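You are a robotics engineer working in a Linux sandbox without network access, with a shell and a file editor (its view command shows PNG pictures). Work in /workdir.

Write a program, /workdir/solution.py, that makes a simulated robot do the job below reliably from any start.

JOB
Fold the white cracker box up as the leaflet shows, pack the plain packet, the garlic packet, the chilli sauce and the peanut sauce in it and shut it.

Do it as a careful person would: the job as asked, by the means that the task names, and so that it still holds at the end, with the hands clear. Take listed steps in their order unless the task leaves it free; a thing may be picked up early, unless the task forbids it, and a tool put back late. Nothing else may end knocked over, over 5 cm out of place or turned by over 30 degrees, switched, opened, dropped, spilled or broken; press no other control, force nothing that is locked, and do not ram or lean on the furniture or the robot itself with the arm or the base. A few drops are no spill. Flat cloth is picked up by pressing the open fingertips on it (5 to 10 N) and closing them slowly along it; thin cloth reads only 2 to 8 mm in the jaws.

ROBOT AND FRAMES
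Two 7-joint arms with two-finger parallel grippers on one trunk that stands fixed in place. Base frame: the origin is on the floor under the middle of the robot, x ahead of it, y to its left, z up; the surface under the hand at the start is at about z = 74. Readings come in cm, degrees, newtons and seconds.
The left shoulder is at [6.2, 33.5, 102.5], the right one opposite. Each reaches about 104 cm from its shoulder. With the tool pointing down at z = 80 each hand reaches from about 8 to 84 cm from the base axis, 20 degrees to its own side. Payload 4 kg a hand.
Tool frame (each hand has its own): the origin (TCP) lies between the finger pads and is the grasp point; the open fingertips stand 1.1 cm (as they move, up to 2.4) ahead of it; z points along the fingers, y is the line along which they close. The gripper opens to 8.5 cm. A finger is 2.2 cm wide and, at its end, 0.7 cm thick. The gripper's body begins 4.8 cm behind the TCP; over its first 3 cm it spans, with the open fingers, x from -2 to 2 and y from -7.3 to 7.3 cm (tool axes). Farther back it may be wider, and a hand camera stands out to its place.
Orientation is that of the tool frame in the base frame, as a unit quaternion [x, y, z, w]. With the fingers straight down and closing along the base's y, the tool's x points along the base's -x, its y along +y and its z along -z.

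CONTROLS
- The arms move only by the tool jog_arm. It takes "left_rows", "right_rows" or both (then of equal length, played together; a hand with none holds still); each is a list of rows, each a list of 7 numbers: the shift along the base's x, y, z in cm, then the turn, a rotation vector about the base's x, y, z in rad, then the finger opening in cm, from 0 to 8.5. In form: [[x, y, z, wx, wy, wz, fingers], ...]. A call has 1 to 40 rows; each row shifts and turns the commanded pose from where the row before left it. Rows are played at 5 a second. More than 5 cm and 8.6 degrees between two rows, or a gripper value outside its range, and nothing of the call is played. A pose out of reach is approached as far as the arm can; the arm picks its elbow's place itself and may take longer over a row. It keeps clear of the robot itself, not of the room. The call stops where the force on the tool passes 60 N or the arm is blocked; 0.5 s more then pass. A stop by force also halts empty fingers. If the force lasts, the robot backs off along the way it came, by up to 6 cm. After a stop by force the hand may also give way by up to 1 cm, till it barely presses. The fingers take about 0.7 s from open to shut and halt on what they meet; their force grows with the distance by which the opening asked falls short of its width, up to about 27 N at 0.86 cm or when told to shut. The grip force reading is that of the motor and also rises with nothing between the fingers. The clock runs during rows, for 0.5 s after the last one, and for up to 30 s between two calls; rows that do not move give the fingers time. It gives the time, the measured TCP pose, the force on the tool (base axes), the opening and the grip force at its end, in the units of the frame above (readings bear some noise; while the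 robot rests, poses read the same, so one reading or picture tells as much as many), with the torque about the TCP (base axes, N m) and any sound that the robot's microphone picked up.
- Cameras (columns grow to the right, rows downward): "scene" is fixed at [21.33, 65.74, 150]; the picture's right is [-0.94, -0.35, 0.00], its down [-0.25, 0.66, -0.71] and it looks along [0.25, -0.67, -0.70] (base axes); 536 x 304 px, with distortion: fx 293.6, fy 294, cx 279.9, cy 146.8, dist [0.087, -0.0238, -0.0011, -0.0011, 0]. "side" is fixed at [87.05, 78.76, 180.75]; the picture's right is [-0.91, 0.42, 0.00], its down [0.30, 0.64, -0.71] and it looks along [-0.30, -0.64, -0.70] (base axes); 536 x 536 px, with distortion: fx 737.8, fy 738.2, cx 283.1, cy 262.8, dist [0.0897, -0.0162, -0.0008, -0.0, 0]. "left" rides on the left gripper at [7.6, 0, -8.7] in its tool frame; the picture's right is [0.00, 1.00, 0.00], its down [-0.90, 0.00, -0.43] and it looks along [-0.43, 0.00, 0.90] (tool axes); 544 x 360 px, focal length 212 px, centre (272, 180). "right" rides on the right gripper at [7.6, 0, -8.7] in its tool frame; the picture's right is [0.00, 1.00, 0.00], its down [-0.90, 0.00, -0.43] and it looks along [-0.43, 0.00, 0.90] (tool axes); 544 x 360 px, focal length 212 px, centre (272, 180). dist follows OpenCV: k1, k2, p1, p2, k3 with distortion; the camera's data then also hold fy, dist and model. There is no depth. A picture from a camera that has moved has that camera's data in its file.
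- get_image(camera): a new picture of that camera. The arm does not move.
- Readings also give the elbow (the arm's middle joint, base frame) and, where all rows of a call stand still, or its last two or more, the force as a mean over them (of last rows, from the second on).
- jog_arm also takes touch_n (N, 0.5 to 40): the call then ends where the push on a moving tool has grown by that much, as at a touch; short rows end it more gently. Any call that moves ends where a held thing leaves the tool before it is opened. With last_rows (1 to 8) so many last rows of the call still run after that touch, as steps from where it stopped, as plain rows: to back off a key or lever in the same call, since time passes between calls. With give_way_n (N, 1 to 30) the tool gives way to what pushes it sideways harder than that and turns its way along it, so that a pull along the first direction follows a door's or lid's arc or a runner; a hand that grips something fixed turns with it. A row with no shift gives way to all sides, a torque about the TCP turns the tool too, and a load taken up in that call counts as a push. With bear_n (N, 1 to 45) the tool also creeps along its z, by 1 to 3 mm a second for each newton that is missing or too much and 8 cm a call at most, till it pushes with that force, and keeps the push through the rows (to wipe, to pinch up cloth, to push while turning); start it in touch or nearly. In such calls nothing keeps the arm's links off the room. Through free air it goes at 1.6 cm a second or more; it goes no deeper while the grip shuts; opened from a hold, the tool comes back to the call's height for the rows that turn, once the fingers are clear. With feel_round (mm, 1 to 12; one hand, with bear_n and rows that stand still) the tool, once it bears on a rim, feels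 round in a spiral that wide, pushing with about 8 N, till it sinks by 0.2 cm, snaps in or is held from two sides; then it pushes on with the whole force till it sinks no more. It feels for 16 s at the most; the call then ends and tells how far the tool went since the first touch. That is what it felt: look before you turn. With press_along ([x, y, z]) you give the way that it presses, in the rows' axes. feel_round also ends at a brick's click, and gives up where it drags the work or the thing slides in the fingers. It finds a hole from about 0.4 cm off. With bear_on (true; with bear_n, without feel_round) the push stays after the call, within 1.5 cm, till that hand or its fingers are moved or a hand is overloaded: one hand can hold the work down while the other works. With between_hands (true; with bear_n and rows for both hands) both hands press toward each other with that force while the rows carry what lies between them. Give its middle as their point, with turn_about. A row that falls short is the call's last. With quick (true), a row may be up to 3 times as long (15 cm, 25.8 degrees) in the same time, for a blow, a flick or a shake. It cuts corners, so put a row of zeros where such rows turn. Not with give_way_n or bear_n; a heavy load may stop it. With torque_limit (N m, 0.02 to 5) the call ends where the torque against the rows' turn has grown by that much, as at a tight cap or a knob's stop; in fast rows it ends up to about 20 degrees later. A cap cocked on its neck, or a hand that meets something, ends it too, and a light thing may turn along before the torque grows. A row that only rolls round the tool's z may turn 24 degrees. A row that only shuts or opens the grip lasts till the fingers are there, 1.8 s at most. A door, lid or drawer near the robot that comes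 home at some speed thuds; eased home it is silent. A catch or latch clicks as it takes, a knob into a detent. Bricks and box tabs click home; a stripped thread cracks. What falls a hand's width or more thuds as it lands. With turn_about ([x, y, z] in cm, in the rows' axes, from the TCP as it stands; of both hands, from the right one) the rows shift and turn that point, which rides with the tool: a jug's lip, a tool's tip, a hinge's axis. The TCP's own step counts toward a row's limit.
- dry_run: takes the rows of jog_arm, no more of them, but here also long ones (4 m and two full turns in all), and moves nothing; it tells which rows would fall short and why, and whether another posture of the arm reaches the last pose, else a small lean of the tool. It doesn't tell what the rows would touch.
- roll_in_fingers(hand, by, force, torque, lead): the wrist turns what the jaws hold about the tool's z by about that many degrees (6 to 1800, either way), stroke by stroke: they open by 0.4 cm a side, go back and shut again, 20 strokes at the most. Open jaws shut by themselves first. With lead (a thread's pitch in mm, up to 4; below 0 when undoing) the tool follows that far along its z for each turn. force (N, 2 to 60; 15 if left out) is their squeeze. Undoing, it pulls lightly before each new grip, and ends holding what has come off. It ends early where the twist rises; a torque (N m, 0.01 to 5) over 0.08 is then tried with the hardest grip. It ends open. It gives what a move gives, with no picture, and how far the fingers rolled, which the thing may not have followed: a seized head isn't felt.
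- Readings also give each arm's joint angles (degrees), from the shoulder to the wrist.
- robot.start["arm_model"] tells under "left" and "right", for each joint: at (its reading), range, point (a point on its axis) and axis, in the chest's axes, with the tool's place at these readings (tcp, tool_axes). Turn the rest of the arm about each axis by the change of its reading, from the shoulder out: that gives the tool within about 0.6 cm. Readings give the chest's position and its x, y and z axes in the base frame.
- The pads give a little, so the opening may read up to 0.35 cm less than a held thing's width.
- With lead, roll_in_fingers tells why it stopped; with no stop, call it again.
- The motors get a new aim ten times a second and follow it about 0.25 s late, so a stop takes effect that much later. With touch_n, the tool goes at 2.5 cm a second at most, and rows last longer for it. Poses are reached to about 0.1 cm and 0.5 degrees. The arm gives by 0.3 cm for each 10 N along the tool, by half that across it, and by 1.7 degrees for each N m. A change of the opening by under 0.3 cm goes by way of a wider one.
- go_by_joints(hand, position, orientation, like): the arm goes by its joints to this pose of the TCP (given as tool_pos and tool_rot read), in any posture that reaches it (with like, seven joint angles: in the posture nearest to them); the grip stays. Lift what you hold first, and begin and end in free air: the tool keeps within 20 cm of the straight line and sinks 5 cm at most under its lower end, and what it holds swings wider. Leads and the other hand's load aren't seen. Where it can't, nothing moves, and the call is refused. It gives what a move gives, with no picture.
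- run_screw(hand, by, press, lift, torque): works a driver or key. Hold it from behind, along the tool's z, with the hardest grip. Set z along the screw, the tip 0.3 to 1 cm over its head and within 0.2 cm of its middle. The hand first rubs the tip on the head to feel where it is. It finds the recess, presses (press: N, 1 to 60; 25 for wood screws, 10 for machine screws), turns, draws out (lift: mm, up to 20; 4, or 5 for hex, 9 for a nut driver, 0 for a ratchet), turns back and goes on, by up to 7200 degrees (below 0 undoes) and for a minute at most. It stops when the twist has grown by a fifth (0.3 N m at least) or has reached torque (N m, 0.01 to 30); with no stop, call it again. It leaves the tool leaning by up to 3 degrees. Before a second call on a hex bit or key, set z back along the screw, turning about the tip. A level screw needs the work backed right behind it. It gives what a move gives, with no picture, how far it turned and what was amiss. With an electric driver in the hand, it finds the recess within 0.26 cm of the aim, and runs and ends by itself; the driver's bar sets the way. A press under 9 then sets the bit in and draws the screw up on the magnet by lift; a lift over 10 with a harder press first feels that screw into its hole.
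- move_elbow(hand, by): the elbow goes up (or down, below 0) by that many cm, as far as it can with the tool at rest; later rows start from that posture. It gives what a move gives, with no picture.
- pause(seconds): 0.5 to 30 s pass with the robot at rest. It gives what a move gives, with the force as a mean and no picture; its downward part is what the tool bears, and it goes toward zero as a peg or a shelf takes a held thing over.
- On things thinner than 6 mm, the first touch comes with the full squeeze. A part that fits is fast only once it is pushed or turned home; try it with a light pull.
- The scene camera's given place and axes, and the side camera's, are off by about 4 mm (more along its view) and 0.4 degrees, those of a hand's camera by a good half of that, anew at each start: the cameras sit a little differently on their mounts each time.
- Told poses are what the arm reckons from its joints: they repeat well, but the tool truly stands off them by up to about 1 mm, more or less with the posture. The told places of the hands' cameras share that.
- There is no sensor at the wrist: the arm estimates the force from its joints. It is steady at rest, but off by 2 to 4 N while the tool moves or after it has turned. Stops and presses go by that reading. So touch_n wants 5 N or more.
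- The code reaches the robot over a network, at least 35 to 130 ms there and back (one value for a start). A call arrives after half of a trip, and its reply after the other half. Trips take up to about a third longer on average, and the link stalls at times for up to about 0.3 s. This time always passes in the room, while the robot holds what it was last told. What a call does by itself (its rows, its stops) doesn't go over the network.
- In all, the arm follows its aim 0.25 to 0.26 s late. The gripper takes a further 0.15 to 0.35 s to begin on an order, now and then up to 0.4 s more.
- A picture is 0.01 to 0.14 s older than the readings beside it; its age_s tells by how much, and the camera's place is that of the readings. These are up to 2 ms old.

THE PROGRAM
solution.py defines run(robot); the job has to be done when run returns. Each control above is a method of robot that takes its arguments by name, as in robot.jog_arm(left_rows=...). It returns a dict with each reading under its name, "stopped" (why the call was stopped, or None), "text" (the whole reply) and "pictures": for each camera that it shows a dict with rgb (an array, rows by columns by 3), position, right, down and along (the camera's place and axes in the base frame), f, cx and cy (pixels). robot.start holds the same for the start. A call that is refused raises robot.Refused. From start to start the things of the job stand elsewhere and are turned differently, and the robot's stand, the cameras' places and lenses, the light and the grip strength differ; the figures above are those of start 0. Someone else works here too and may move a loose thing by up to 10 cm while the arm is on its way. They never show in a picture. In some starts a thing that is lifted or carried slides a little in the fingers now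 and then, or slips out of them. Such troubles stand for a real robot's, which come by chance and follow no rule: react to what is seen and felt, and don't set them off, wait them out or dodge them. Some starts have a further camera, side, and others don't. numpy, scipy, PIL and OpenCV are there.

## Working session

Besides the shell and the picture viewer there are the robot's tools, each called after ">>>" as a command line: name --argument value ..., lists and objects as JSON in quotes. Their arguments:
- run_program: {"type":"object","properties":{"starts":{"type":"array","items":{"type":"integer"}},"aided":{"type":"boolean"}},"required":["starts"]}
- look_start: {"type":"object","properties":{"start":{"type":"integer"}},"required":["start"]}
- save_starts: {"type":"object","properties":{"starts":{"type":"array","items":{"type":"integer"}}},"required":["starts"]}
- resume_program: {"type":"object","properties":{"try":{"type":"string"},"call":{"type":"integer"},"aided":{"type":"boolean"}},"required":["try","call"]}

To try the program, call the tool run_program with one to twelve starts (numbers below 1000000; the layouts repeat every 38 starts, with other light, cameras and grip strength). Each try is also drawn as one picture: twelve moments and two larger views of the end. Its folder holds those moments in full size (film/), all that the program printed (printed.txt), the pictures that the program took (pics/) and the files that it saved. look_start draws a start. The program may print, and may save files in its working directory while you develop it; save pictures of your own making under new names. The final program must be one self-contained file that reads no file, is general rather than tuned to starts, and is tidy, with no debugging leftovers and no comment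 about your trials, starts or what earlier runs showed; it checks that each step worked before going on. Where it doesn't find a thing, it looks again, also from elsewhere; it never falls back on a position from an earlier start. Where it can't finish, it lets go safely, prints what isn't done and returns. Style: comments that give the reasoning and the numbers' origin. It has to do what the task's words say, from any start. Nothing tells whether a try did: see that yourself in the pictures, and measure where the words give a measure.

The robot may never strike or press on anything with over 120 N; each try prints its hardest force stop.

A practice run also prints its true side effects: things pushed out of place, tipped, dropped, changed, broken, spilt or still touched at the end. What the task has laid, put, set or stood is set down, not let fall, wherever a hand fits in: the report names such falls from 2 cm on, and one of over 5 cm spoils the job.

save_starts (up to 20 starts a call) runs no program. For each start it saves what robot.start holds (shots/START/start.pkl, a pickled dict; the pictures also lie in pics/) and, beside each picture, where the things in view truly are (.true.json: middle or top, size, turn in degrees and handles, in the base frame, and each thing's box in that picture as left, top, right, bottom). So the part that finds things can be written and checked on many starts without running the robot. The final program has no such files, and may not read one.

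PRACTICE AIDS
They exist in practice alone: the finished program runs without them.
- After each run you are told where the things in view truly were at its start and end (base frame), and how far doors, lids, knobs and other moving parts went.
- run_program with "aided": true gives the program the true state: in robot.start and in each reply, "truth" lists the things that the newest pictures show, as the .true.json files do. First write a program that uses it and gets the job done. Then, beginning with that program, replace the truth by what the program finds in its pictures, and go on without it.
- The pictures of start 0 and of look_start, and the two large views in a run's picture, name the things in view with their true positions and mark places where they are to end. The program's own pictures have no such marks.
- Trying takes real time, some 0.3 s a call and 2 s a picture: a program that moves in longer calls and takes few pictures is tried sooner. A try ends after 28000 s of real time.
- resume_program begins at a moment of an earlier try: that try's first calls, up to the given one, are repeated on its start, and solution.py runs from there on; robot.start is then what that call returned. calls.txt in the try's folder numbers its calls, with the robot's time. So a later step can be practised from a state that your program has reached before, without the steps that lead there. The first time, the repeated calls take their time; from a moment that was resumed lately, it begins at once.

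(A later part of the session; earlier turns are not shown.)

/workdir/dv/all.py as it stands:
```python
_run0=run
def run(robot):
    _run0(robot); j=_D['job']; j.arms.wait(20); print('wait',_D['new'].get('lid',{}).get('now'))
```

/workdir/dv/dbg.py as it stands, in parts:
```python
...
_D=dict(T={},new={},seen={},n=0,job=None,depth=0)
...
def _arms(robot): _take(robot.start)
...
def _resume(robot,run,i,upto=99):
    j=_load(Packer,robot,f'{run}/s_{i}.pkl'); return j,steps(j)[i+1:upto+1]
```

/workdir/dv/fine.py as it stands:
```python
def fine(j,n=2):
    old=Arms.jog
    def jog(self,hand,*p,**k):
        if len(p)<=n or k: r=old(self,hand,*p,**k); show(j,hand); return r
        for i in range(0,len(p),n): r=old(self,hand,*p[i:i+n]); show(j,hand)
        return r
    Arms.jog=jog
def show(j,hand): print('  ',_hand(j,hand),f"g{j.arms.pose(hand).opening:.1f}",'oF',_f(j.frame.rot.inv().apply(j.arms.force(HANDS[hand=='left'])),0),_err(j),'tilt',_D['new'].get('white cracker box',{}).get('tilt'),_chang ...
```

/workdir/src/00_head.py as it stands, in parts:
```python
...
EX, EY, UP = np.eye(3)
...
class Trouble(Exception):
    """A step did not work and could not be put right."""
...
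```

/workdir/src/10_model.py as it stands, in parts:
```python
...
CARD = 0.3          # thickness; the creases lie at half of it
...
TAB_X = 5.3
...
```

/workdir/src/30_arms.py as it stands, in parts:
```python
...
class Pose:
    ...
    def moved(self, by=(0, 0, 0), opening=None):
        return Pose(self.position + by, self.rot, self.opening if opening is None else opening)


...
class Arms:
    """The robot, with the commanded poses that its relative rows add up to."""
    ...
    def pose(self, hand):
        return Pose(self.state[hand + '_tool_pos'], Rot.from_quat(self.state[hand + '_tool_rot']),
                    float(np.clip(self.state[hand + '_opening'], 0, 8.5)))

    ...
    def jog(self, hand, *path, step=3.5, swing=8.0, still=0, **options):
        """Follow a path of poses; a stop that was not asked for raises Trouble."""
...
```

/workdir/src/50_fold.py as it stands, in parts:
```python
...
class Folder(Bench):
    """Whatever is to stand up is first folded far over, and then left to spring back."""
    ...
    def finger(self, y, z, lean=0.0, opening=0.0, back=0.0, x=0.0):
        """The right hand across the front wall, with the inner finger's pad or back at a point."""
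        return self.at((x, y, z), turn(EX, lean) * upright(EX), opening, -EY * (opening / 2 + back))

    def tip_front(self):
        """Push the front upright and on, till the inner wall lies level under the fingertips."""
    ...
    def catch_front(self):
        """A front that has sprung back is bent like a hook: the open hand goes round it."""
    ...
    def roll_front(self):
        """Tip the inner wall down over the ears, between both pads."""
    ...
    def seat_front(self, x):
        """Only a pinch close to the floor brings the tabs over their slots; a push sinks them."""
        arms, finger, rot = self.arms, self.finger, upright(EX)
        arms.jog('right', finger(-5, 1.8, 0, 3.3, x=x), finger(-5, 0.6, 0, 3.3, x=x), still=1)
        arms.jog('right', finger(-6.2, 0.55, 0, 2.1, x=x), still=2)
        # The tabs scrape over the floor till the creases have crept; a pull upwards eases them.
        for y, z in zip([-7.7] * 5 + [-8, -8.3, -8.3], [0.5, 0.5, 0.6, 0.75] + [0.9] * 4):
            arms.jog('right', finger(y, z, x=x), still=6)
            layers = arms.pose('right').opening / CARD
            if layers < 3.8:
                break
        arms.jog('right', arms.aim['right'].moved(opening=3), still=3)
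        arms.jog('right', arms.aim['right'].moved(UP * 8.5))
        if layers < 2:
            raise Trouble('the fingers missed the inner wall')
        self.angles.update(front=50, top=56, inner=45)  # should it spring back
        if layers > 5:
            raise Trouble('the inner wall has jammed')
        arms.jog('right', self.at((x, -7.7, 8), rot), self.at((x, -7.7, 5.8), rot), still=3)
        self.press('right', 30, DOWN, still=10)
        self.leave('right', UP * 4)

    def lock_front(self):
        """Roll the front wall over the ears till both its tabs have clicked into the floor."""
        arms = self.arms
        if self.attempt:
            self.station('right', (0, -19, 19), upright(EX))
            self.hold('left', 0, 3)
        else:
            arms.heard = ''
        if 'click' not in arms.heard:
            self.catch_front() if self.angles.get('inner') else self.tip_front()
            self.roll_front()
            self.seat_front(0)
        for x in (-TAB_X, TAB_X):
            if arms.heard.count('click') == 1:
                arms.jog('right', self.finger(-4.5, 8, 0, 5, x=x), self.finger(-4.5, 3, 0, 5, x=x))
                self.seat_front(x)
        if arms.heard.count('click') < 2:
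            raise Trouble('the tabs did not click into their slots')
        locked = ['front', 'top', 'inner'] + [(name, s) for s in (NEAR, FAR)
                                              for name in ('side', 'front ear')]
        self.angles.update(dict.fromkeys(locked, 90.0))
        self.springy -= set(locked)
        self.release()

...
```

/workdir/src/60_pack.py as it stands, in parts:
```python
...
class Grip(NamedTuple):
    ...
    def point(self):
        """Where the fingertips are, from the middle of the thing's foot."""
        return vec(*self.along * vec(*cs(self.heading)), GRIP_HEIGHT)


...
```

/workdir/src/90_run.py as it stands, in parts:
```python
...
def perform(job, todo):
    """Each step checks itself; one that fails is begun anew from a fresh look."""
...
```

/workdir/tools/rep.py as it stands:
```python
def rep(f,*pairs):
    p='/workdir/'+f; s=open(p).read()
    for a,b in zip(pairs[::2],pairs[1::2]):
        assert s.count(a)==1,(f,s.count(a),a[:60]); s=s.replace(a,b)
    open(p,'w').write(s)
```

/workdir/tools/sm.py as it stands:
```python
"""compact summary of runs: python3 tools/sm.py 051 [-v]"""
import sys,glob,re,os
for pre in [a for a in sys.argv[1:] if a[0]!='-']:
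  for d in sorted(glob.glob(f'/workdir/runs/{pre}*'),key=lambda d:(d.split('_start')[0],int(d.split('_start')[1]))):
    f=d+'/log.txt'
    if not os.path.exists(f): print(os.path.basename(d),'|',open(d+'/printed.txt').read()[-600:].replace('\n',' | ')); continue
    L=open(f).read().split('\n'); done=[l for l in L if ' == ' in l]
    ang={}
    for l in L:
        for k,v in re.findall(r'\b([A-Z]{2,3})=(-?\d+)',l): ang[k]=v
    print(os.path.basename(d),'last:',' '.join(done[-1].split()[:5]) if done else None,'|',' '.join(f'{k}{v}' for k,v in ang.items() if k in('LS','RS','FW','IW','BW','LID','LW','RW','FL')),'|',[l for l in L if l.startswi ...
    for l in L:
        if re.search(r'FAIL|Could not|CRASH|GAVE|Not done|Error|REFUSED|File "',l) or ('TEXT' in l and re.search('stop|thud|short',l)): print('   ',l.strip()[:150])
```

>>> resume_program --try "067_start32" --call 2 --aided true

```text
start 32: the program ran to its end; ended at 381 s after 280 calls; force stops 0; side effects: none; picture: runs/071_start32/film.png
truly, at the start (base frame, cm): white cracker box middle [52.8, -9.6, 74.1], turned -17.0 degrees; plain packet middle [38.8, -36.3, 75.7], turned -11.0 degrees; white cracker box inside top [52.8, -9.5, 74.3], turned -17.0 degrees; garlic packet middle [49.6, -39.2, 75.7], turned -83.0 degrees; chilli sauce middle [67.3, -33.2, 75.7], turned -55.0 degrees; peanut sauce middle [61.1, -42.1, 75.7], turned -126.0 degrees; white cracker box left side middle [41.2, -6.1, 74.1], turned to 0.0 degrees (shut 90.0, open 0.0); white cracker box left back ear middle [44.4, 4.0, 74.1], turned to 0.0 degrees (shut 90.0, open 0.0); white cracker box left front ear middle [38.1, -16.3, 74.1], turned to 0.0 degrees (shut 90.0, open 0.0); white cracker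 box back wall middle [55.9, 0.5, 74.1], turned to 0.0 degrees (shut 90.0, open 0.0); white cracker box front wall middle [49.6, -19.7, 74.1], turned to -0.0 degrees (shut 90.0, open 0.0); white cracker box left lid wing middle [48.4, 13.6, 74.1], turned to 0.0 degrees (shut 90.0, open 0.0); white cracker box inner wall middle [48.0, -24.9, 74.2], turned to 0.0 degrees (shut 90.0, open 0.0); white cracker box wall top middle [48.8, -22.3, 74.2], turned to -0.0 degrees (shut 90.0, open 0.0); white cracker box lid middle [58.9, 10.1, 74.1], turned to -0.0 degrees (shut 90.0, open 0.0); white cracker box right side middle [64.3, -13.2, 74.1], turned to 0.0 degrees (shut 90.0, open 0.0)
truly, at the end (base frame, cm): white cracker box middle [52.8, -9.6, 74.1], turned -17.0 degrees; plain packet middle [38.8, -36.3, 75.7], turned -11.0 degrees; white cracker box inside top [52.8, -9.5, 74.3], turned -17.0 degrees; garlic packet middle [49.6, -39.2, 75.7], turned -83.0 degrees; chilli sauce middle [67.3, -33.2, 75.7], turned -55.0 degrees; peanut sauce middle [61.1, -42.1, 75.7], turned -126.0 degrees; white cracker box left lid wing middle [48.4, 13.6, 74.1], turned to 0.0 degrees (shut 90.0, open 0.0); white cracker box left front ear middle [38.1, -16.3, 74.1], turned to 0.0 degrees (shut 90.0, open 0.0); white cracker box lid middle [58.9, 10.1, 74.1], turned to -0.0 degrees (shut 90.0, open 0.0); white cracker box wall top middle [48.8, -22.3, 74.2], turned to -0.0 degrees (shut 90.0, open 0.0); white cracker box front wall middle [49.6, -19.7, 74.1], turned to -0.0 degrees (shut 90.0, open 0.0); white cracker box inner wall middle [48.0, -24.9, 74.2], turned to 0.0 degrees (shut 90.0, open 0.0); white cracker box left back ear middle [44.4, 4.0, 74.1], turned to 0.0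 degrees (shut 90.0, open 0.0); white cracker box back wall middle [55.9, 0.5, 74.1], turned to 0.0 degrees (shut 90.0, open 0.0); white cracker box lid flap middle [61.7, 19.3, 74.1], turned to 0.0 degrees (shut 90.0, open 0.0); white cracker box left side middle [41.2, -6.1, 74.1], turned to 0.0 degrees (shut 90.0, open 0.0)
truly, parts that move: white cracker box left side turns from 90 (shut) to 0 (open) degrees: 0 at the start, 0 to 0 on the way, 0 at the end; white cracker box left back ear turns from 90 (shut) to 0 (open) degrees: 0 at the start, 0 to 0 on the way, 0 at the end; white cracker box left front ear turns from 90 (shut) to 0 (open) degrees: 0 at the start, 0 to 0 on the way, 0 at the end; white cracker box back wall turns from 90 (shut) to 0 (open) degrees: 0 at the start, 0 to 0 on the way, 0 at the end; white cracker box front wall turns from 90 (shut) to 0 (open) degrees: -0 at the start, -0 to -0 on the way, -0 at the end; white cracker box left lid wing turns from 90 (shut) to 0 (open) degrees: 0 at the start, 0 to 0 on the way, 0 at the end; white cracker box inner wall turns from 90 (shut) to 0 (open) degrees: 0 at the start, 0 to 0 on the way, 0 at the end; white cracker box wall top turns from 90 (shut) to 0 (open) degrees: -0 at the start, -0 to -0 on the way, -0 at the end
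```

```bash
cd /workdir && cat runs/071_start32/log.txt
```

```text
1row move 1.3s/3.29 1.3s/3.29 1.2s/3.29 1.3s/3.29 1.3s/3.29 1.2s/3.29 1.3s/3.29
1row still 1.5s/3.29 1.3s/3.29 1.2s/3.29 1.2s/3.29 1.2s/3.29 1.1s/3.29 1.2s/3.29
move move still 1.2s/3.29 1.2s/3.29 1.2s/3.29 1.2s/3.29 1.2s/3.29 1.1s/3.29 1.2s/3.29
move move move 1.2s/3.29 1.2s/3.29 1.2s/3.29 1.2s/3.29 1.2s/3.29 1.2s/3.29 1.2s/3.29
small move 1.7s/3.29 1.7s/3.29 1.5s/3.33 1.4s/3.29 1.4s/3.29 1.3s/3.29 1.3s/3.29
small still 1.7s/3.33 1.7s/3.29 1.6s/3.29 1.7s/3.29 1.4s/3.29 1.5s/3.29 1.6s/3.29
small close 1.5s/3.29 1.5s/3.29 1.6s/3.29 1.4s/3.29 1.5s/3.29 1.9s/4.71 1.4s/3.29
ramp .4 1.2s/1.84 1.2s/1.81 1.1s/1.77 1.2s/1.77 1.2s/1.81 1.2s/1.81 1.2s/1.81
ramp .28 1.7s/3.72 1.7s/3.72 1.2s/3.80 1.7s/3.80 1.7s/3.80 1.2s/3.76 1.1s/3.80
move 1.3s/3.29 1.2s/3.29 1.2s/3.29 1.2s/3.29 1.2s/3.29 1.2s/3.29 1.1s/3.29
```

```bash
cd /workdir && python3 - <<'E'
import sys; sys.path.insert(0,'tools')
from rep import rep
rep('src/50_fold.py',
'''        arms.jog('right', finger(-5, 1.8, 0, 3.3, x=x), finger(-5, 0.6, 0, 3.3, x=x), still=1)
        arms.jog('right', finger(-6.2, 0.55, 0, 2.1, x=x), still=2)
        # The tabs scrape over the floor till the creases have crept; a pull upwards eases them.
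        for y, z in zip([-7.7] * 5 + [-8, -8.3, -8.3], [0.5, 0.5, 0.6, 0.75] + [0.9] * 4):
            arms.jog('right', finger(y, z, x=x), still=6)
            layers = arms.pose('right').opening / CARD
            if layers < 3.8:
                break
        arms.jog('right', arms.aim['right'].moved(opening=3), still=3)
        arms.jog('right', arms.aim['right'].moved(UP * 8.5))
        if layers < 2:
            raise Trouble('the fingers missed the inner wall')
        self.angles.update(front=50, top=56, inner=45)  # should it spring back
        if layers > 5:
''',
'''        # The call does not end at the wide point. To make up a small lack, the gripper would swing
        # 1.3 wider there, and the inner wall could spring up between the pads like a strut.
        arms.jog('right', *(finger(-5, z, 0, 3.3, x=x) for z in (1.8, 1.2, 0.7, 0.6, 0.55)),
                 finger(-6.2, 0.55, 0, 2.1, x=x), still=2)
        # The tabs scrape over the floor till the creases have crept; a pull upwards eases them.
        for y, z in zip([-7.7] * 5 + [-8, -8.3, -8.3], [0.5, 0.5, 0.6, 0.75] + [0.9] * 4):
            if 3.8 * CARD < arms.pose('right').opening < 3.4:
                arms.jog('right', finger(y, z, x=x), still=6)
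        layers = arms.pose('right').opening / CARD
        arms.jog('right', arms.aim['right'].moved(opening=min(layers * CARD + 2.2, 8.5)), still=3)
        arms.jog('right', arms.aim['right'].moved(UP * 8.5))
        if layers < 2:
            raise Trouble('the fingers missed the inner wall')
        if layers > 5:
''',
'''            self.catch_front() if self.angles.get('inner') else self.tip_front()
            self.roll_front()
''',
'''            self.catch_front() if self.angles.get('inner') else self.tip_front()
            self.roll_front()
''')
E
grep -n "missed the inner" -B3 -A3 src/50_fold.py | head -20
```

```text
243-        arms.jog('right', arms.aim['right'].moved(opening=min(layers * CARD + 2.2, 8.5)), still=3)
244-        arms.jog('right', arms.aim['right'].moved(UP * 8.5))
245-        if layers < 2:
246:            raise Trouble('the fingers missed the inner wall')
247-        if layers > 5:
248-            raise Trouble('the inner wall has jammed')
249-        arms.jog('right', self.at((x, -7.7, 8), rot), self.at((x, -7.7, 5.8), rot), still=3)
```

```bash
cd /workdir && python3 - <<'E'
import sys; sys.path.insert(0,'tools')
from rep import rep
rep('src/50_fold.py',
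'''        if layers < 2:
            raise Trouble('the fingers missed the inner wall')
''',
'''        if layers < 2:
            self.angles.update(top=20, inner=0)
            raise Trouble('the fingers missed the inner wall')
''',
'''            self.catch_front() if self.angles.get('inner') else self.tip_front()
            self.roll_front()
            self.seat_front(0)
        for x in (-TAB_X, TAB_X):
            if arms.heard.count('click') == 1:
''',
'''            if self.angles.get('inner'):
                self.catch_front()
            else:
                self.tip_front()
            self.angles.update(front=50, top=56, inner=45)  # should it spring back
            self.roll_front()
            self.seat_front(0)
        if 'click' in arms.heard:
            self.angles.update(front=90.0, top=90.0, inner=90.0)
        for x in (-TAB_X, TAB_X):
            if arms.heard.count('click') == 1:
''')
E
cat > dv/e1.py <<'E'
def run(robot):
    _arms(robot); j,st=_resume(robot,'067_start32',8,9); _D['n']=149
    oj=Arms.jog; first=[1]
    def fake(self,hand,*p,**k): self.aim[hand]=p[-1]
    ot,orl=Folder.tip_front,Folder.roll_front
    def tip(self): pass
    def roll(self):
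        if first: first.pop(); Arms.jog=fake; orl(self); j.arms.aim['right']=j.finger(-5,.6,0,3.3); Arms.jog=oj
        else: orl(self)
    Folder.tip_front=tip; Folder.roll_front=roll
    fine(j,99); oj=Arms.jog
    perform(j,st)
E
./build fine.py e1.py
```

```text
(no output)
```

>>> resume_program --try "067_start32" --call 149 --aided true

```text
start 32: the program ran to its end; ended at 367 s after 35 calls; force stops 0; side effects: none; picture: runs/072_start32/film.png
truly, at the start (base frame, cm): white cracker box middle [52.8, -9.6, 74.1], turned -17.0 degrees; plain packet middle [38.8, -36.3, 75.7], turned -11.0 degrees; white cracker box inside top [52.8, -9.5, 74.3], turned -17.0 degrees; garlic packet middle [49.6, -39.2, 75.7], turned -83.0 degrees; chilli sauce middle [67.3, -33.2, 75.7], turned -55.0 degrees; peanut sauce middle [61.1, -42.1, 75.7], turned -126.0 degrees; white cracker box left side middle [41.2, -6.1, 74.1], turned to 0.0 degrees (shut 90.0, open 0.0); white cracker box left back ear middle [44.4, 4.0, 74.1], turned to 0.0 degrees (shut 90.0, open 0.0); white cracker box left front ear middle [38.1, -16.3, 74.1], turned to 0.0 degrees (shut 90.0, open 0.0); white cracker box back wall middle [55.9, 0.5, 74.1], turned to 0.0 degrees (shut 90.0, open 0.0); white cracker box front wall middle [49.6, -19.7, 74.1], turned to -0.0 degrees (shut 90.0, open 0.0); white cracker box left lid wing middle [48.4, 13.6, 74.1], turned to 0.0 degrees (shut 90.0, open 0.0); white cracker box inner wall middle [48.0, -24.9, 74.2], turned to 0.0 degrees (shut 90.0, open 0.0); white cracker box wall top middle [48.8, -22.3, 74.2], turned to -0.0 degrees (shut 90.0, open 0.0); white cracker box lid middle [58.9, 10.1, 74.1], turned to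 -0.0 degrees (shut 90.0, open 0.0); white cracker box right side middle [64.3, -13.2, 74.1], turned to 0.0 degrees (shut 90.0, open 0.0)
truly, at the end (base frame, cm): white cracker box middle [43.1, -0.3, 74.1], turned -4.0 degrees; plain packet middle [38.8, -36.3, 75.7], turned -11.0 degrees; white cracker box inside top [43.1, -0.1, 74.3], turned -4.0 degrees; garlic packet middle [49.6, -39.2, 75.7], turned -83.0 degrees; chilli sauce middle [67.3, -33.2, 75.7], turned -55.0 degrees; peanut sauce middle [61.1, -42.1, 75.7], turned -126.0 degrees; white cracker box wall top middle [42.5, -8.2, 78.9], turned to 93.7 degrees (shut 90.0, open 0.0); white cracker box front wall middle [42.5, -8.5, 76.6], turned to 89.4 degrees (shut 90.0, open 0.0); white cracker box inner wall middle [42.5, -7.8, 76.5], turned to 85.4 degrees (shut 90.0, open 0.0); white cracker box left back ear middle [36.7, 8.1, 76.5], turned to 87.4 degrees (shut 90.0, open 0.0); white cracker box back wall middle [43.8, 10.2, 74.2], turned to 0.0 degrees (shut 90.0, open 0.0); white cracker box right back ear middle [50.6, 7.1, 76.5], turned to 86.4 degrees (shut 90.0, open 0.0); white cracker box right front ear middle [49.2, -8.6, 76.5], turned to 89.6 degrees (shut 90.0, open 0.0); white cracker box left front ear middle [35.8, -7.7, 76.5], turned to 89.6 degrees (shut 90.0, open 0.0); white cracker box left side middle [33.5, 0.4, 76.6], turned to 90.2 degrees (shut 90.0, open 0.0); white cracker box right side middle [52.7, -1.0, 76.6], turned to 90.2 degrees (shut 90.0, open 0.0)
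truly, parts that move: white cracker box left side turns from 90 (shut) to 0 (open) degrees: 0 at the start, 0 to 90.3 on the way, 90.2 at the end; white cracker box left back ear turns from 90 (shut) to 0 (open) degrees: 0 at the start, 0 to 87.6 on the way, 87.4 at the end; white cracker box left front ear turns from 90 (shut) to 0 (open) degrees: 0 at the start, 0 to 90.1 on the way, 89.6 at the end; white cracker box back wall turns from 90 (shut) to 0 (open) degrees: 0 at the start, 0 to 0.7 on the way, 0 at the end; white cracker box front wall turns from 90 (shut) to 0 (open) degrees: -0 at the start, -0 to 90.6 on the way, 89.4 at the end; white cracker box left lid wing turns from 90 (shut) to 0 (open) degrees: 0 at the start, 0 to 0 on the way, 0 at the end; white cracker box inner wall turns from 90 (shut) to 0 (open) degrees: 0 at the start, 0 to 109.2 on the way, 85.4 at the end; white cracker box wall top turns from 90 (shut) to 0 (open) degrees: -0 at the start, -0 to 97.6 on the way, 93.7 at the end
```

```bash
cd /workdir && cut -c1-130 runs/072_start32/log.txt
```

```text
149 roll_front e(0.1,0.2,0.0) LS=90 RS=90 RFE=89 LBE=88 RBE=86 FW=83 WT=60 IW=74
   r(-0.0,-7.1,0.6) F(6,6,-4) g4.1 oF -3,8,41 e(0.1,0.3,0.3) tilt 0 WT=37 IW=99
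   r(-0.0,-7.0,1.1) F(5,0,-3) g6.4 oF -3,8,41 e(0.1,0.3,0.0) tilt 0 FW=70 WT=50 IW=52
   r(-0.1,-7.3,9.7) F(5,1,-6) g6.3 oF -3,8,41 e(0.1,0.3,0.0) tilt 0 FW=52
152 FAIL 9 e(0.1,0.3,0.0) 
Could not roll the front wall over and lock it: the inner wall has jammed.
   r(-0.1,-7.3,16.0) F(6,3,-3) g6.3 oF -3,8,41 e(0.1,0.3,0.0) tilt 0 
   l(-0.4,2.6,3.6) F(-2,1,-1) g0.0 oF 6,3,-2 e(0.4,0.2,-0.0) tilt 0 
   l(-0.4,4.6,15.5) F(-1,2,-1) g0.0 oF 5,1,-3 e(0.4,0.2,-0.0) tilt 0 
   r(0.0,-19.0,19.0) F(4,1,-4) g0.0 oF -2,2,-1 e(0.4,0.2,-0.0) tilt 0 
   l(-1.0,12.0,18.0) F(-1,1,-1) g0.0 oF 4,3,-3 e(0.4,0.2,0.1) tilt 0 
159 look l e(0.2,0.2,-0.1) 81/111  LFE=88
   l(-0.1,3.0,1.2) F(-3,0,-1) g0.0 oF 4,3,-4 e(0.2,0.2,-0.2) tilt 0 
   l(0.0,3.0,0.7) F(-7,4,25) g0.0 oF 3,4,-4 e(0.2,0.2,-0.2) tilt 0 
   l(0.0,3.0,0.7) F(-6,3,40) g0.0 oF 3,4,-4 e(0.2,0.2,-0.2) tilt 0 
   l(0.0,3.0,0.7) F(-3,-1,38) g0.0 oF 3,4,-4 e(0.2,0.2,-0.2) tilt 0 
   l(0.0,3.0,0.7) F(-3,1,42) g0.0 oF 3,4,-4 e(0.2,0.2,-0.2) tilt 0 
164 pin l(0.0,3.0,0.7) F(-3,1,42) 
165 look r e(0.1,0.4,-0.1) 107/138  
   r(-0.1,-8.6,11.8) F(6,-1,-2) g8.5 oF -3,1,42 e(0.1,0.4,-0.1) tilt 0 
   r(-0.1,-4.9,5.3) F(4,-7,-10) g8.5 oF -4,4,43 e(0.1,0.4,-0.1) tilt 0 FW=90
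   r(-0.1,-6.2,4.9) F(5,-3,-5) g5.8 oF -4,4,42 e(0.0,0.4,-0.1) tilt 0 
168 catch_front e(0.0,0.4,-0.1) 
   r(0.0,-6.4,4.1) F(6,-5,3) g5.3 oF -4,4,42 e(0.0,0.4,-0.1) tilt 0 
   r(0.0,-6.7,3.2) F(7,-11,-0) g4.2 oF -4,3,42 e(0.0,0.4,-0.1) tilt 0 WT=59 IW=55
  TEXT 171 stopped in row 3 (right hand): the held thing left the tool; the commanded pose is now the measured one -2,3,4 7,1,0
   l(0.2,2.8,0.8) F(-3,3,44) g0.0 oF 8,4,-1 e(0.0,-0.1,-0.1) tilt 0 FW=85 WT=67 IW=73
   r(0.0,-6.9,2.5) F(9,-3,1) g3.1 oF -3,3,44 e(0.0,-0.1,-0.1) tilt 0 
   r(0.0,-6.9,2.5) F(9,-3,1) g3.1 oF -3,3,44 e(0.0,-0.1,-0.1) tilt 0 
  TEXT 174 stopped in row 3 (right hand): the held thing left the tool; the commanded pose is now the measured one -3,3,3 6,-0,-3
   l(0.2,2.9,0.7) F(-4,7,46) g0.0 oF 8,-2,-1 e(0.0,0.0,-0.1) tilt 0 FW=89 WT=81 IW=80
   r(0.1,-7.3,2.3) F(11,-8,3) g1.9 oF -4,7,47 e(0.0,0.0,-0.1) tilt 0 
   r(0.1,-7.3,2.3) F(11,-8,3) g1.9 oF -4,7,47 e(0.0,0.0,-0.1) tilt 0 
176 roll_front e(0.0,0.0,-0.1) 
   r(-0.1,-7.3,0.5) F(6,-0,-3) g2.2 oF -5,7,46 e(0.0,0.0,-0.1) tilt 0 WT=76 IW=88
   r(-0.1,-7.9,0.5) F(2,-1,-3) g0.9 oF -5,7,46 e(0.0,0.0,-0.1) tilt 0 WT=71 IW=109
   r(-0.2,-7.9,0.6) F(6,2,-4) g3.1 oF -4,6,46 e(-0.1,0.0,-0.1) tilt 0 WT=77 IW=102
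   r(-0.1,-7.6,9.1) F(5,1,-4) g3.1 oF -4,6,46 e(-0.1,0.0,-0.1) tilt 0 
   r(-0.1,-7.6,5.8) F(7,2,-2) g0.0 oF -4,6,46 e(-0.1,0.0,-0.1) tilt 0 
  TEXT 182 heard: click, click
   r(-0.1,-7.5,5.0) F(-2,-4,30) g0.0 oF -3,6,45 e(-0.1,0.0,-0.1) tilt 0 WT=94 IW=85
   r(-0.1,-7.6,7.5) F(6,3,-4) g0.0 oF -4,6,46 e(-0.1,0.0,-0.1) tilt 0 
183 seat_front e(-0.1,0.0,-0.1) 
   l(-0.4,3.0,3.4) F(-2,3,-2) g0.0 oF 5,3,-4 e(0.2,-0.2,-0.1) tilt 0 
184 == 9 lock_front t=367 e(0.2,-0.2,-0.1) 
The box is folded, packed and shut.
```

```bash
cd /workdir && ./build all.py
```

```text
(no output)
```

>>> run_program --starts '[99,39]' --aided true

```text
start 99: the program ran to its end; ended at 900 s after 448 calls; force stops 0; side effects: none; picture: runs/073_start99/film.png
truly, at the start (base frame, cm): white cracker box middle [43.7, 5.4, 74.1], turned -5.0 degrees; plain packet middle [28.8, -19.1, 75.7], turned 5.0 degrees; white cracker box inside top [43.7, 5.6, 74.3], turned -5.0 degrees; garlic packet middle [41.4, -31.0, 75.7], turned 9.0 degrees; chilli sauce middle [50.0, -20.5, 75.7], turned 101.0 degrees; peanut sauce middle [56.9, -33.4, 75.7], turned -54.0 degrees; white cracker box right side middle [55.7, 4.4, 74.1], turned to 0.0 degrees (shut 90.0, open 0.0); white cracker box front wall middle [42.8, -5.1, 74.1], turned to -0.0 degrees (shut 90.0, open 0.0); white cracker box back wall middle [44.5, 16.0, 74.1], turned to -0.0 degrees (shut 90.0, open 0.0); white cracker box wall top middle [42.6, -7.9, 74.1], turned to -0.0 degrees (shut 90.0, open 0.0); white cracker box right front ear middle [54.8, -6.3, 74.1], turned to -0.0 degrees (shut 90.0, open 0.0); white cracker box left side middle [31.6, 6.4, 74.1], turned to 0.0 degrees (shut 90.0, open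 0.0); white cracker box right back ear middle [56.5, 14.9, 74.1], turned to 0.0 degrees (shut 90.0, open 0.0); white cracker box inner wall middle [42.3, -10.5, 74.1], turned to 0.0 degrees (shut 90.0, open 0.0); white cracker box left front ear middle [30.8, -4.3, 74.1], turned to -0.0 degrees (shut 90.0, open 0.0); white cracker box left back ear middle [32.5, 16.9, 74.1], turned to 0.0 degrees (shut 90.0, open 0.0)
truly, at the end (base frame, cm): white cracker box middle [50.6, -5.0, 74.1], turned 1.0 degrees; plain packet middle [47.7, -1.2, 76.0], turned 1.0 degrees; white cracker box inside top [50.6, -4.8, 74.3], turned 1.0 degrees; garlic packet middle [47.9, -8.0, 76.0], turned 2.0 degrees; chilli sauce middle [55.6, -1.2, 76.0], turned 100.0 degrees; peanut sauce middle [55.8, -7.9, 76.0], turned -54.0 degrees; white cracker box left lid wing middle [41.7, -4.7, 77.0], turned to 98.9 degrees (shut 90.0, open 0.0); white cracker box left side middle [40.9, -5.1, 76.6], turned to 90.0 degrees (shut 90.0, open 0.0); white cracker box left front ear middle [44.0, -12.9, 76.6], turned to 89.6 degrees (shut 90.0, open 0.0); white cracker box wall top middle [50.7, -12.8, 78.9], turned to 91.2 degrees (shut 90.0, open 0.0); white cracker box lid middle [50.6, -4.3, 78.8], turned to 93.6 degrees (shut 90.0, open 0.0); white cracker box lid flap middle [50.7, -12.0, 76.7], turned to 86.1 degrees (shut 90.0, open 0.0); white cracker box inner wall middle [50.7, -12.5, 76.6], turned to 88.0 degrees (shut 90.0, open 0.0); white cracker box left back ear middle [43.5, 2.7, 76.5], turned to 89.9 degrees (shut 90.0, open 0.0); white cracker box front wall middle [50.7, -13.2, 76.6], turned to 89.4 degrees (shut 90.0, open 0.0); white cracker box back wall middle [50.5, 3.3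, 76.6], turned to 87.5 degrees (shut 90.0, open 0.0)
truly, parts that move: white cracker box right side turns from 90 (shut) to 0 (open) degrees: 0 at the start, 0 to 161 on the way, 90 at the end; white cracker box front wall turns from 90 (shut) to 0 (open) degrees: -0 at the start, -0 to 91 on the way, 89.4 at the end; white cracker box back wall turns from 90 (shut) to 0 (open) degrees: -0 at the start, -0.2 to 90.6 on the way, 87.5 at the end; white cracker box wall top turns from 90 (shut) to 0 (open) degrees: -0 at the start, -0 to 97.8 on the way, 91.2 at the end; white cracker box right front ear turns from 90 (shut) to 0 (open) degrees: -0 at the start, -78.8 to 140.5 on the way, 89.6 at the end; white cracker box left side turns from 90 (shut) to 0 (open) degrees: 0 at the start, 0 to 160.9 on the way, 90 at the end; white cracker box right back ear turns from 90 (shut) to 0 (open) degrees: 0 at the start, -78.9 to 158.5 on the way, 91.8 at the end; white cracker box inner wall turns from 90 (shut) to 0 (open) degrees: 0 at the start, 0 to 109.3 on the way, 88 at the end

start 39: the program ran to its end; ended at 379 s after 116 calls; force stops 0; side effects: none; picture: runs/073_start39/film.png
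truly, at the start (base frame, cm): white cracker box middle [53.1, 47.2, 74.1], turned 47.0 degrees; plain packet middle [59.7, 15.2, 75.7], turned 112.0 degrees; white cracker box inside top [53.0, 47.3, 74.3], turned 47.0 degrees; garlic packet middle [66.6, 23.0, 75.7], turned 159.0 degrees; chilli sauce middle [75.0, 29.6, 75.7], turned 59.0 degrees; peanut sauce middle [86.5, 25.0, 75.7], turned 102.0 degrees; white cracker box back wall middle [45.4, 54.5, 74.1], turned to -0.0 degrees (shut 90.0, open 0.0); white cracker box right back ear middle [53.7, 63.2, 74.1], turned to 0.0 degrees (shut 90.0, open 0.0); white cracker box lid middle [38.1, 61.4, 74.1], turned to 0.0 degrees (shut 90.0, open 0.0); white cracker box right lid wing middle [45.5, 69.6, 74.1], turned to 0.0 degrees (shut 90.0, open 0.0); white cracker box right side middle [61.4, 56.0, 74.1], turned to 0.0 degrees (shut 90.0, open 0.0); white cracker box left back ear middle [37.2, 45.7, 74.1], turned to 0.0 degrees (shut 90.0, open 0.0); white cracker box left lid wing middle [30.3, 53.6, 74.1], turned to 0.0 degrees (shut 90.0, open 0.0); white cracker box lid flap middle [31.1, 68.0, 74.1], turned to 0.0 degrees (shut 90.0, open 0.0); white cracker box left side middle [44.8, 38.4, 74.1], turned to 0.0 degrees (shut 90.0, open 0.0); white cracker box front wall middle [60.8, 39.9, 74.1], turned to -0.0 degrees (shut 90.0, open 0.0)
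truly, at the end (base frame, cm): white cracker box middle [53.1, 47.2, 74.1], turned 47.0 degrees; plain packet middle [59.7, 15.2, 75.7], turned 112.0 degrees; white cracker box inside top [53.0, 47.3, 74.3], turned 47.0 degrees; garlic packet middle [66.6, 23.0, 75.7], turned 159.0 degrees; chilli sauce middle [75.0, 29.6, 75.7], turned 59.0 degrees; peanut sauce middle [86.5, 25.0, 75.7], turned 102.0 degrees; slotted post middle [10.1, 65.5, 82.0], turned -45.0 degrees; white cracker box lid flap middle [31.1, 68.0, 74.1], turned to 0.0 degrees (shut 90.0, open 0.0); white cracker box left lid wing middle [30.3, 53.6, 74.1], turned to 0.0 degrees (shut 90.0, open 0.0); white cracker box lid middle [38.1, 61.4, 74.1], turned to 0.0 degrees (shut 90.0, open 0.0); slotted post middle [6.4, 69.2, 82.0], turned -45.0 degrees; blue pane middle [12.9, 78.7, 81.4], turned -45.0 degrees; clear pane middle [16.1, 81.8, 81.4], turned -45.0 degrees; blue pane middle [19.3, 85.0, 81.4], turned -45.0 degrees; white cracker box back wall middle [45.4, 54.5, 74.1], turned to -0.0 degrees (shut 90.0, open 0.0); white cracker box left back ear middle [37.2, 45.7, 74.1], turned to 0.0 degrees (shut 90.0, open 0.0)
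truly, parts that move: white cracker box back wall turns from 90 (shut) to 0 (open) degrees: -0 at the start, -0 to -0 on the way, -0 at the end; white cracker box right back ear turns from 90 (shut) to 0 (open) degrees: 0 at the start, 0 to 0 on the way, 0 at the end; white cracker box lid turns from 90 (shut) to 0 (open) degrees: 0 at the start, 0 to 0 on the way, 0 at the end; white cracker box right lid wing turns from 90 (shut) to 0 (open) degrees: 0 at the start, 0 to 0 on the way, 0 at the end; white cracker box right side turns from 90 (shut) to 0 (open) degrees: 0 at the start, 0 to 0 on the way, 0 at the end; white cracker box left back ear turns from 90 (shut) to 0 (open) degrees: 0 at the start, 0 to 0 on the way, 0 at the end; white cracker box left lid wing turns from 90 (shut) to 0 (open) degrees: 0 at the start, 0 to 0 on the way, 0 at the end; white cracker box lid flap turns from 90 (shut) to 0 (open) degrees: 0 at the start, 0 to 0 on the way, 0 at the end
```

```bash
cd /workdir; python3 tools/sm.py 073 | grep -v "changed by as much\|TEXT.*left the tool"; sed -n '/== 12/,/== 14/p;/== 19/,$p' runs/073_start99/log.txt | cut -c1-140; cut -c1-150 runs/073_start39/log.txt | head -40
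```

```text
073_start39 last: None |  | ['wait 0.0']
    23 FAIL 0 e(-0.1,-1.2,-2.0)
    Could not find the blank: the box is not to be seen.
    46 FAIL 0 e(-0.1,-1.2,-2.0)
    Could not find the blank: the box is not to be seen.
    69 FAIL 0 e(-0.1,-1.2,-2.0)
    Could not find the blank: the box is not to be seen.
    92 FAIL 0 e(-0.1,-1.2,-2.0)
    Could not find the blank: the box is not to be seen.
    115 FAIL 0 e(-0.1,-1.2,-2.0)
    Could not find the blank: the box is not to be seen.
    Not done: find the blank; fold the near side up; slide the blank within reach; fold the far side up; fold the near back ear in; fold the far back ear 
073_start99 last: 330 == 19 check_goods t=647 | LS90 RS90 FW90 IW87 RW101 LW101 FL89 BW87 LID94 | ['wait 93.6']
    355 FAIL 20 e(-0.0,-0.1,0.1)
    Could not shut the lid: the lid has sprung open.
    378 FAIL 20 e(-0.1,-0.1,0.1)
    Could not shut the lid: the lid has sprung open.
    401 FAIL 20 e(-0.1,-0.1,-0.0)
    Could not shut the lid: the lid has sprung open.
    425 FAIL 20 e(-0.1,-0.1,-0.1)
    Could not shut the lid: the lid has sprung open.
    447 FAIL 20 e(-0.1,-0.1,0.2)
    Could not shut the lid: the lid has sprung open.
    Not done: shut the lid.
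220 == 12 fold_wing t=438 e(0.2,-0.3,0.7) 
228 look r e(-0.0,-0.2,-0.1) 83/105  
233 pin r(0.2,14.9,0.8) F(1,-12,43) 
234 look l e(0.2,-0.2,0.1) 72/91  
239 lift_edge e(0.2,-0.2,0.1) FL=32
243 fold_over e(0.2,-0.2,0.1) FL=85
246 look l e(-0.0,0.6,0.1) 74/92 FL~95 
246 == 13 fold_flap t=488 e(-0.0,0.6,0.1) 
253 look r e(0.2,-0.2,-0.4) 104/136  
257 pin r(3.0,-7.0,5.6) F(1,-1,29) 
258 look l e(0.2,-0.3,0.1) 62/109  
268 look l e(-0.0,-0.0,0.1) 86/105 BW~25 BW=27
268 == 14 raise_lid t=526 e(-0.0,-0.0,0.1) 
330 == 19 check_goods t=647 e(-0.0,-0.3,0.0) 
335 look r e(-0.1,-0.1,0.2) 52/89  
340 pin r(0.1,-8.3,5.0) F(-3,0,26) 
355 look r e(-0.0,-0.1,0.1) 110/189 LID~42 LBE=91 BW=87 LID=91 FL=89
355 FAIL 20 e(-0.0,-0.1,0.1) 
Could not shut the lid: the lid has sprung open.
359 look r e(0.0,-0.2,0.1) 61/95  
363 pin r(-0.1,-8.2,5.1) F(-1,3,26) 
378 look r e(-0.1,-0.1,0.1) 107/189 LID~42 
378 FAIL 20 e(-0.1,-0.1,0.1) 
Could not shut the lid: the lid has sprung open.
381 look r e(-0.2,-0.2,-0.0) 47/174  
386 pin r(-0.1,-8.1,5.0) F(1,4,24) 
401 look r e(-0.1,-0.1,-0.0) 58/98 LID~42 
401 FAIL 20 e(-0.1,-0.1,-0.0) 
Could not shut the lid: the lid has sprung open.
405 look r e(-0.1,-0.1,-0.0) 49/175  
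410 pin r(-0.1,-8.2,5.0) F(-0,4,26) 
425 look r e(-0.1,-0.1,-0.1) 94/134 LID~45 
425 FAIL 20 e(-0.1,-0.1,-0.1) 
Could not shut the lid: the lid has sprung open.
428 look r e(-0.1,-0.2,-0.3) 42/91  
432 pin r(-0.0,-8.1,5.0) F(-4,1,27) 
447 look r e(-0.1,-0.1,0.2) 110/190 LID~42 LID=94
447 FAIL 20 e(-0.1,-0.1,0.2) 
Could not shut the lid: the lid has sprung open.
Not done: shut the lid.
wait 93.6
23 FAIL 0 e(-0.1,-1.2,-2.0) 
Could not find the blank: the box is not to be seen.
46 FAIL 0 e(-0.1,-1.2,-2.0) 
Could not find the blank: the box is not to be seen.
69 FAIL 0 e(-0.1,-1.2,-2.0) 
Could not find the blank: the box is not to be seen.
92 FAIL 0 e(-0.1,-1.2,-2.0) 
Could not find the blank: the box is not to be seen.
115 FAIL 0 e(-0.1,-1.2,-2.0) 
Could not find the blank: the box is not to be seen.
Not done: find the blank; fold the near side up; slide the blank within reach; fold the far side up; fold the near back ear in; fold the far back ear 
wait 0.0
```

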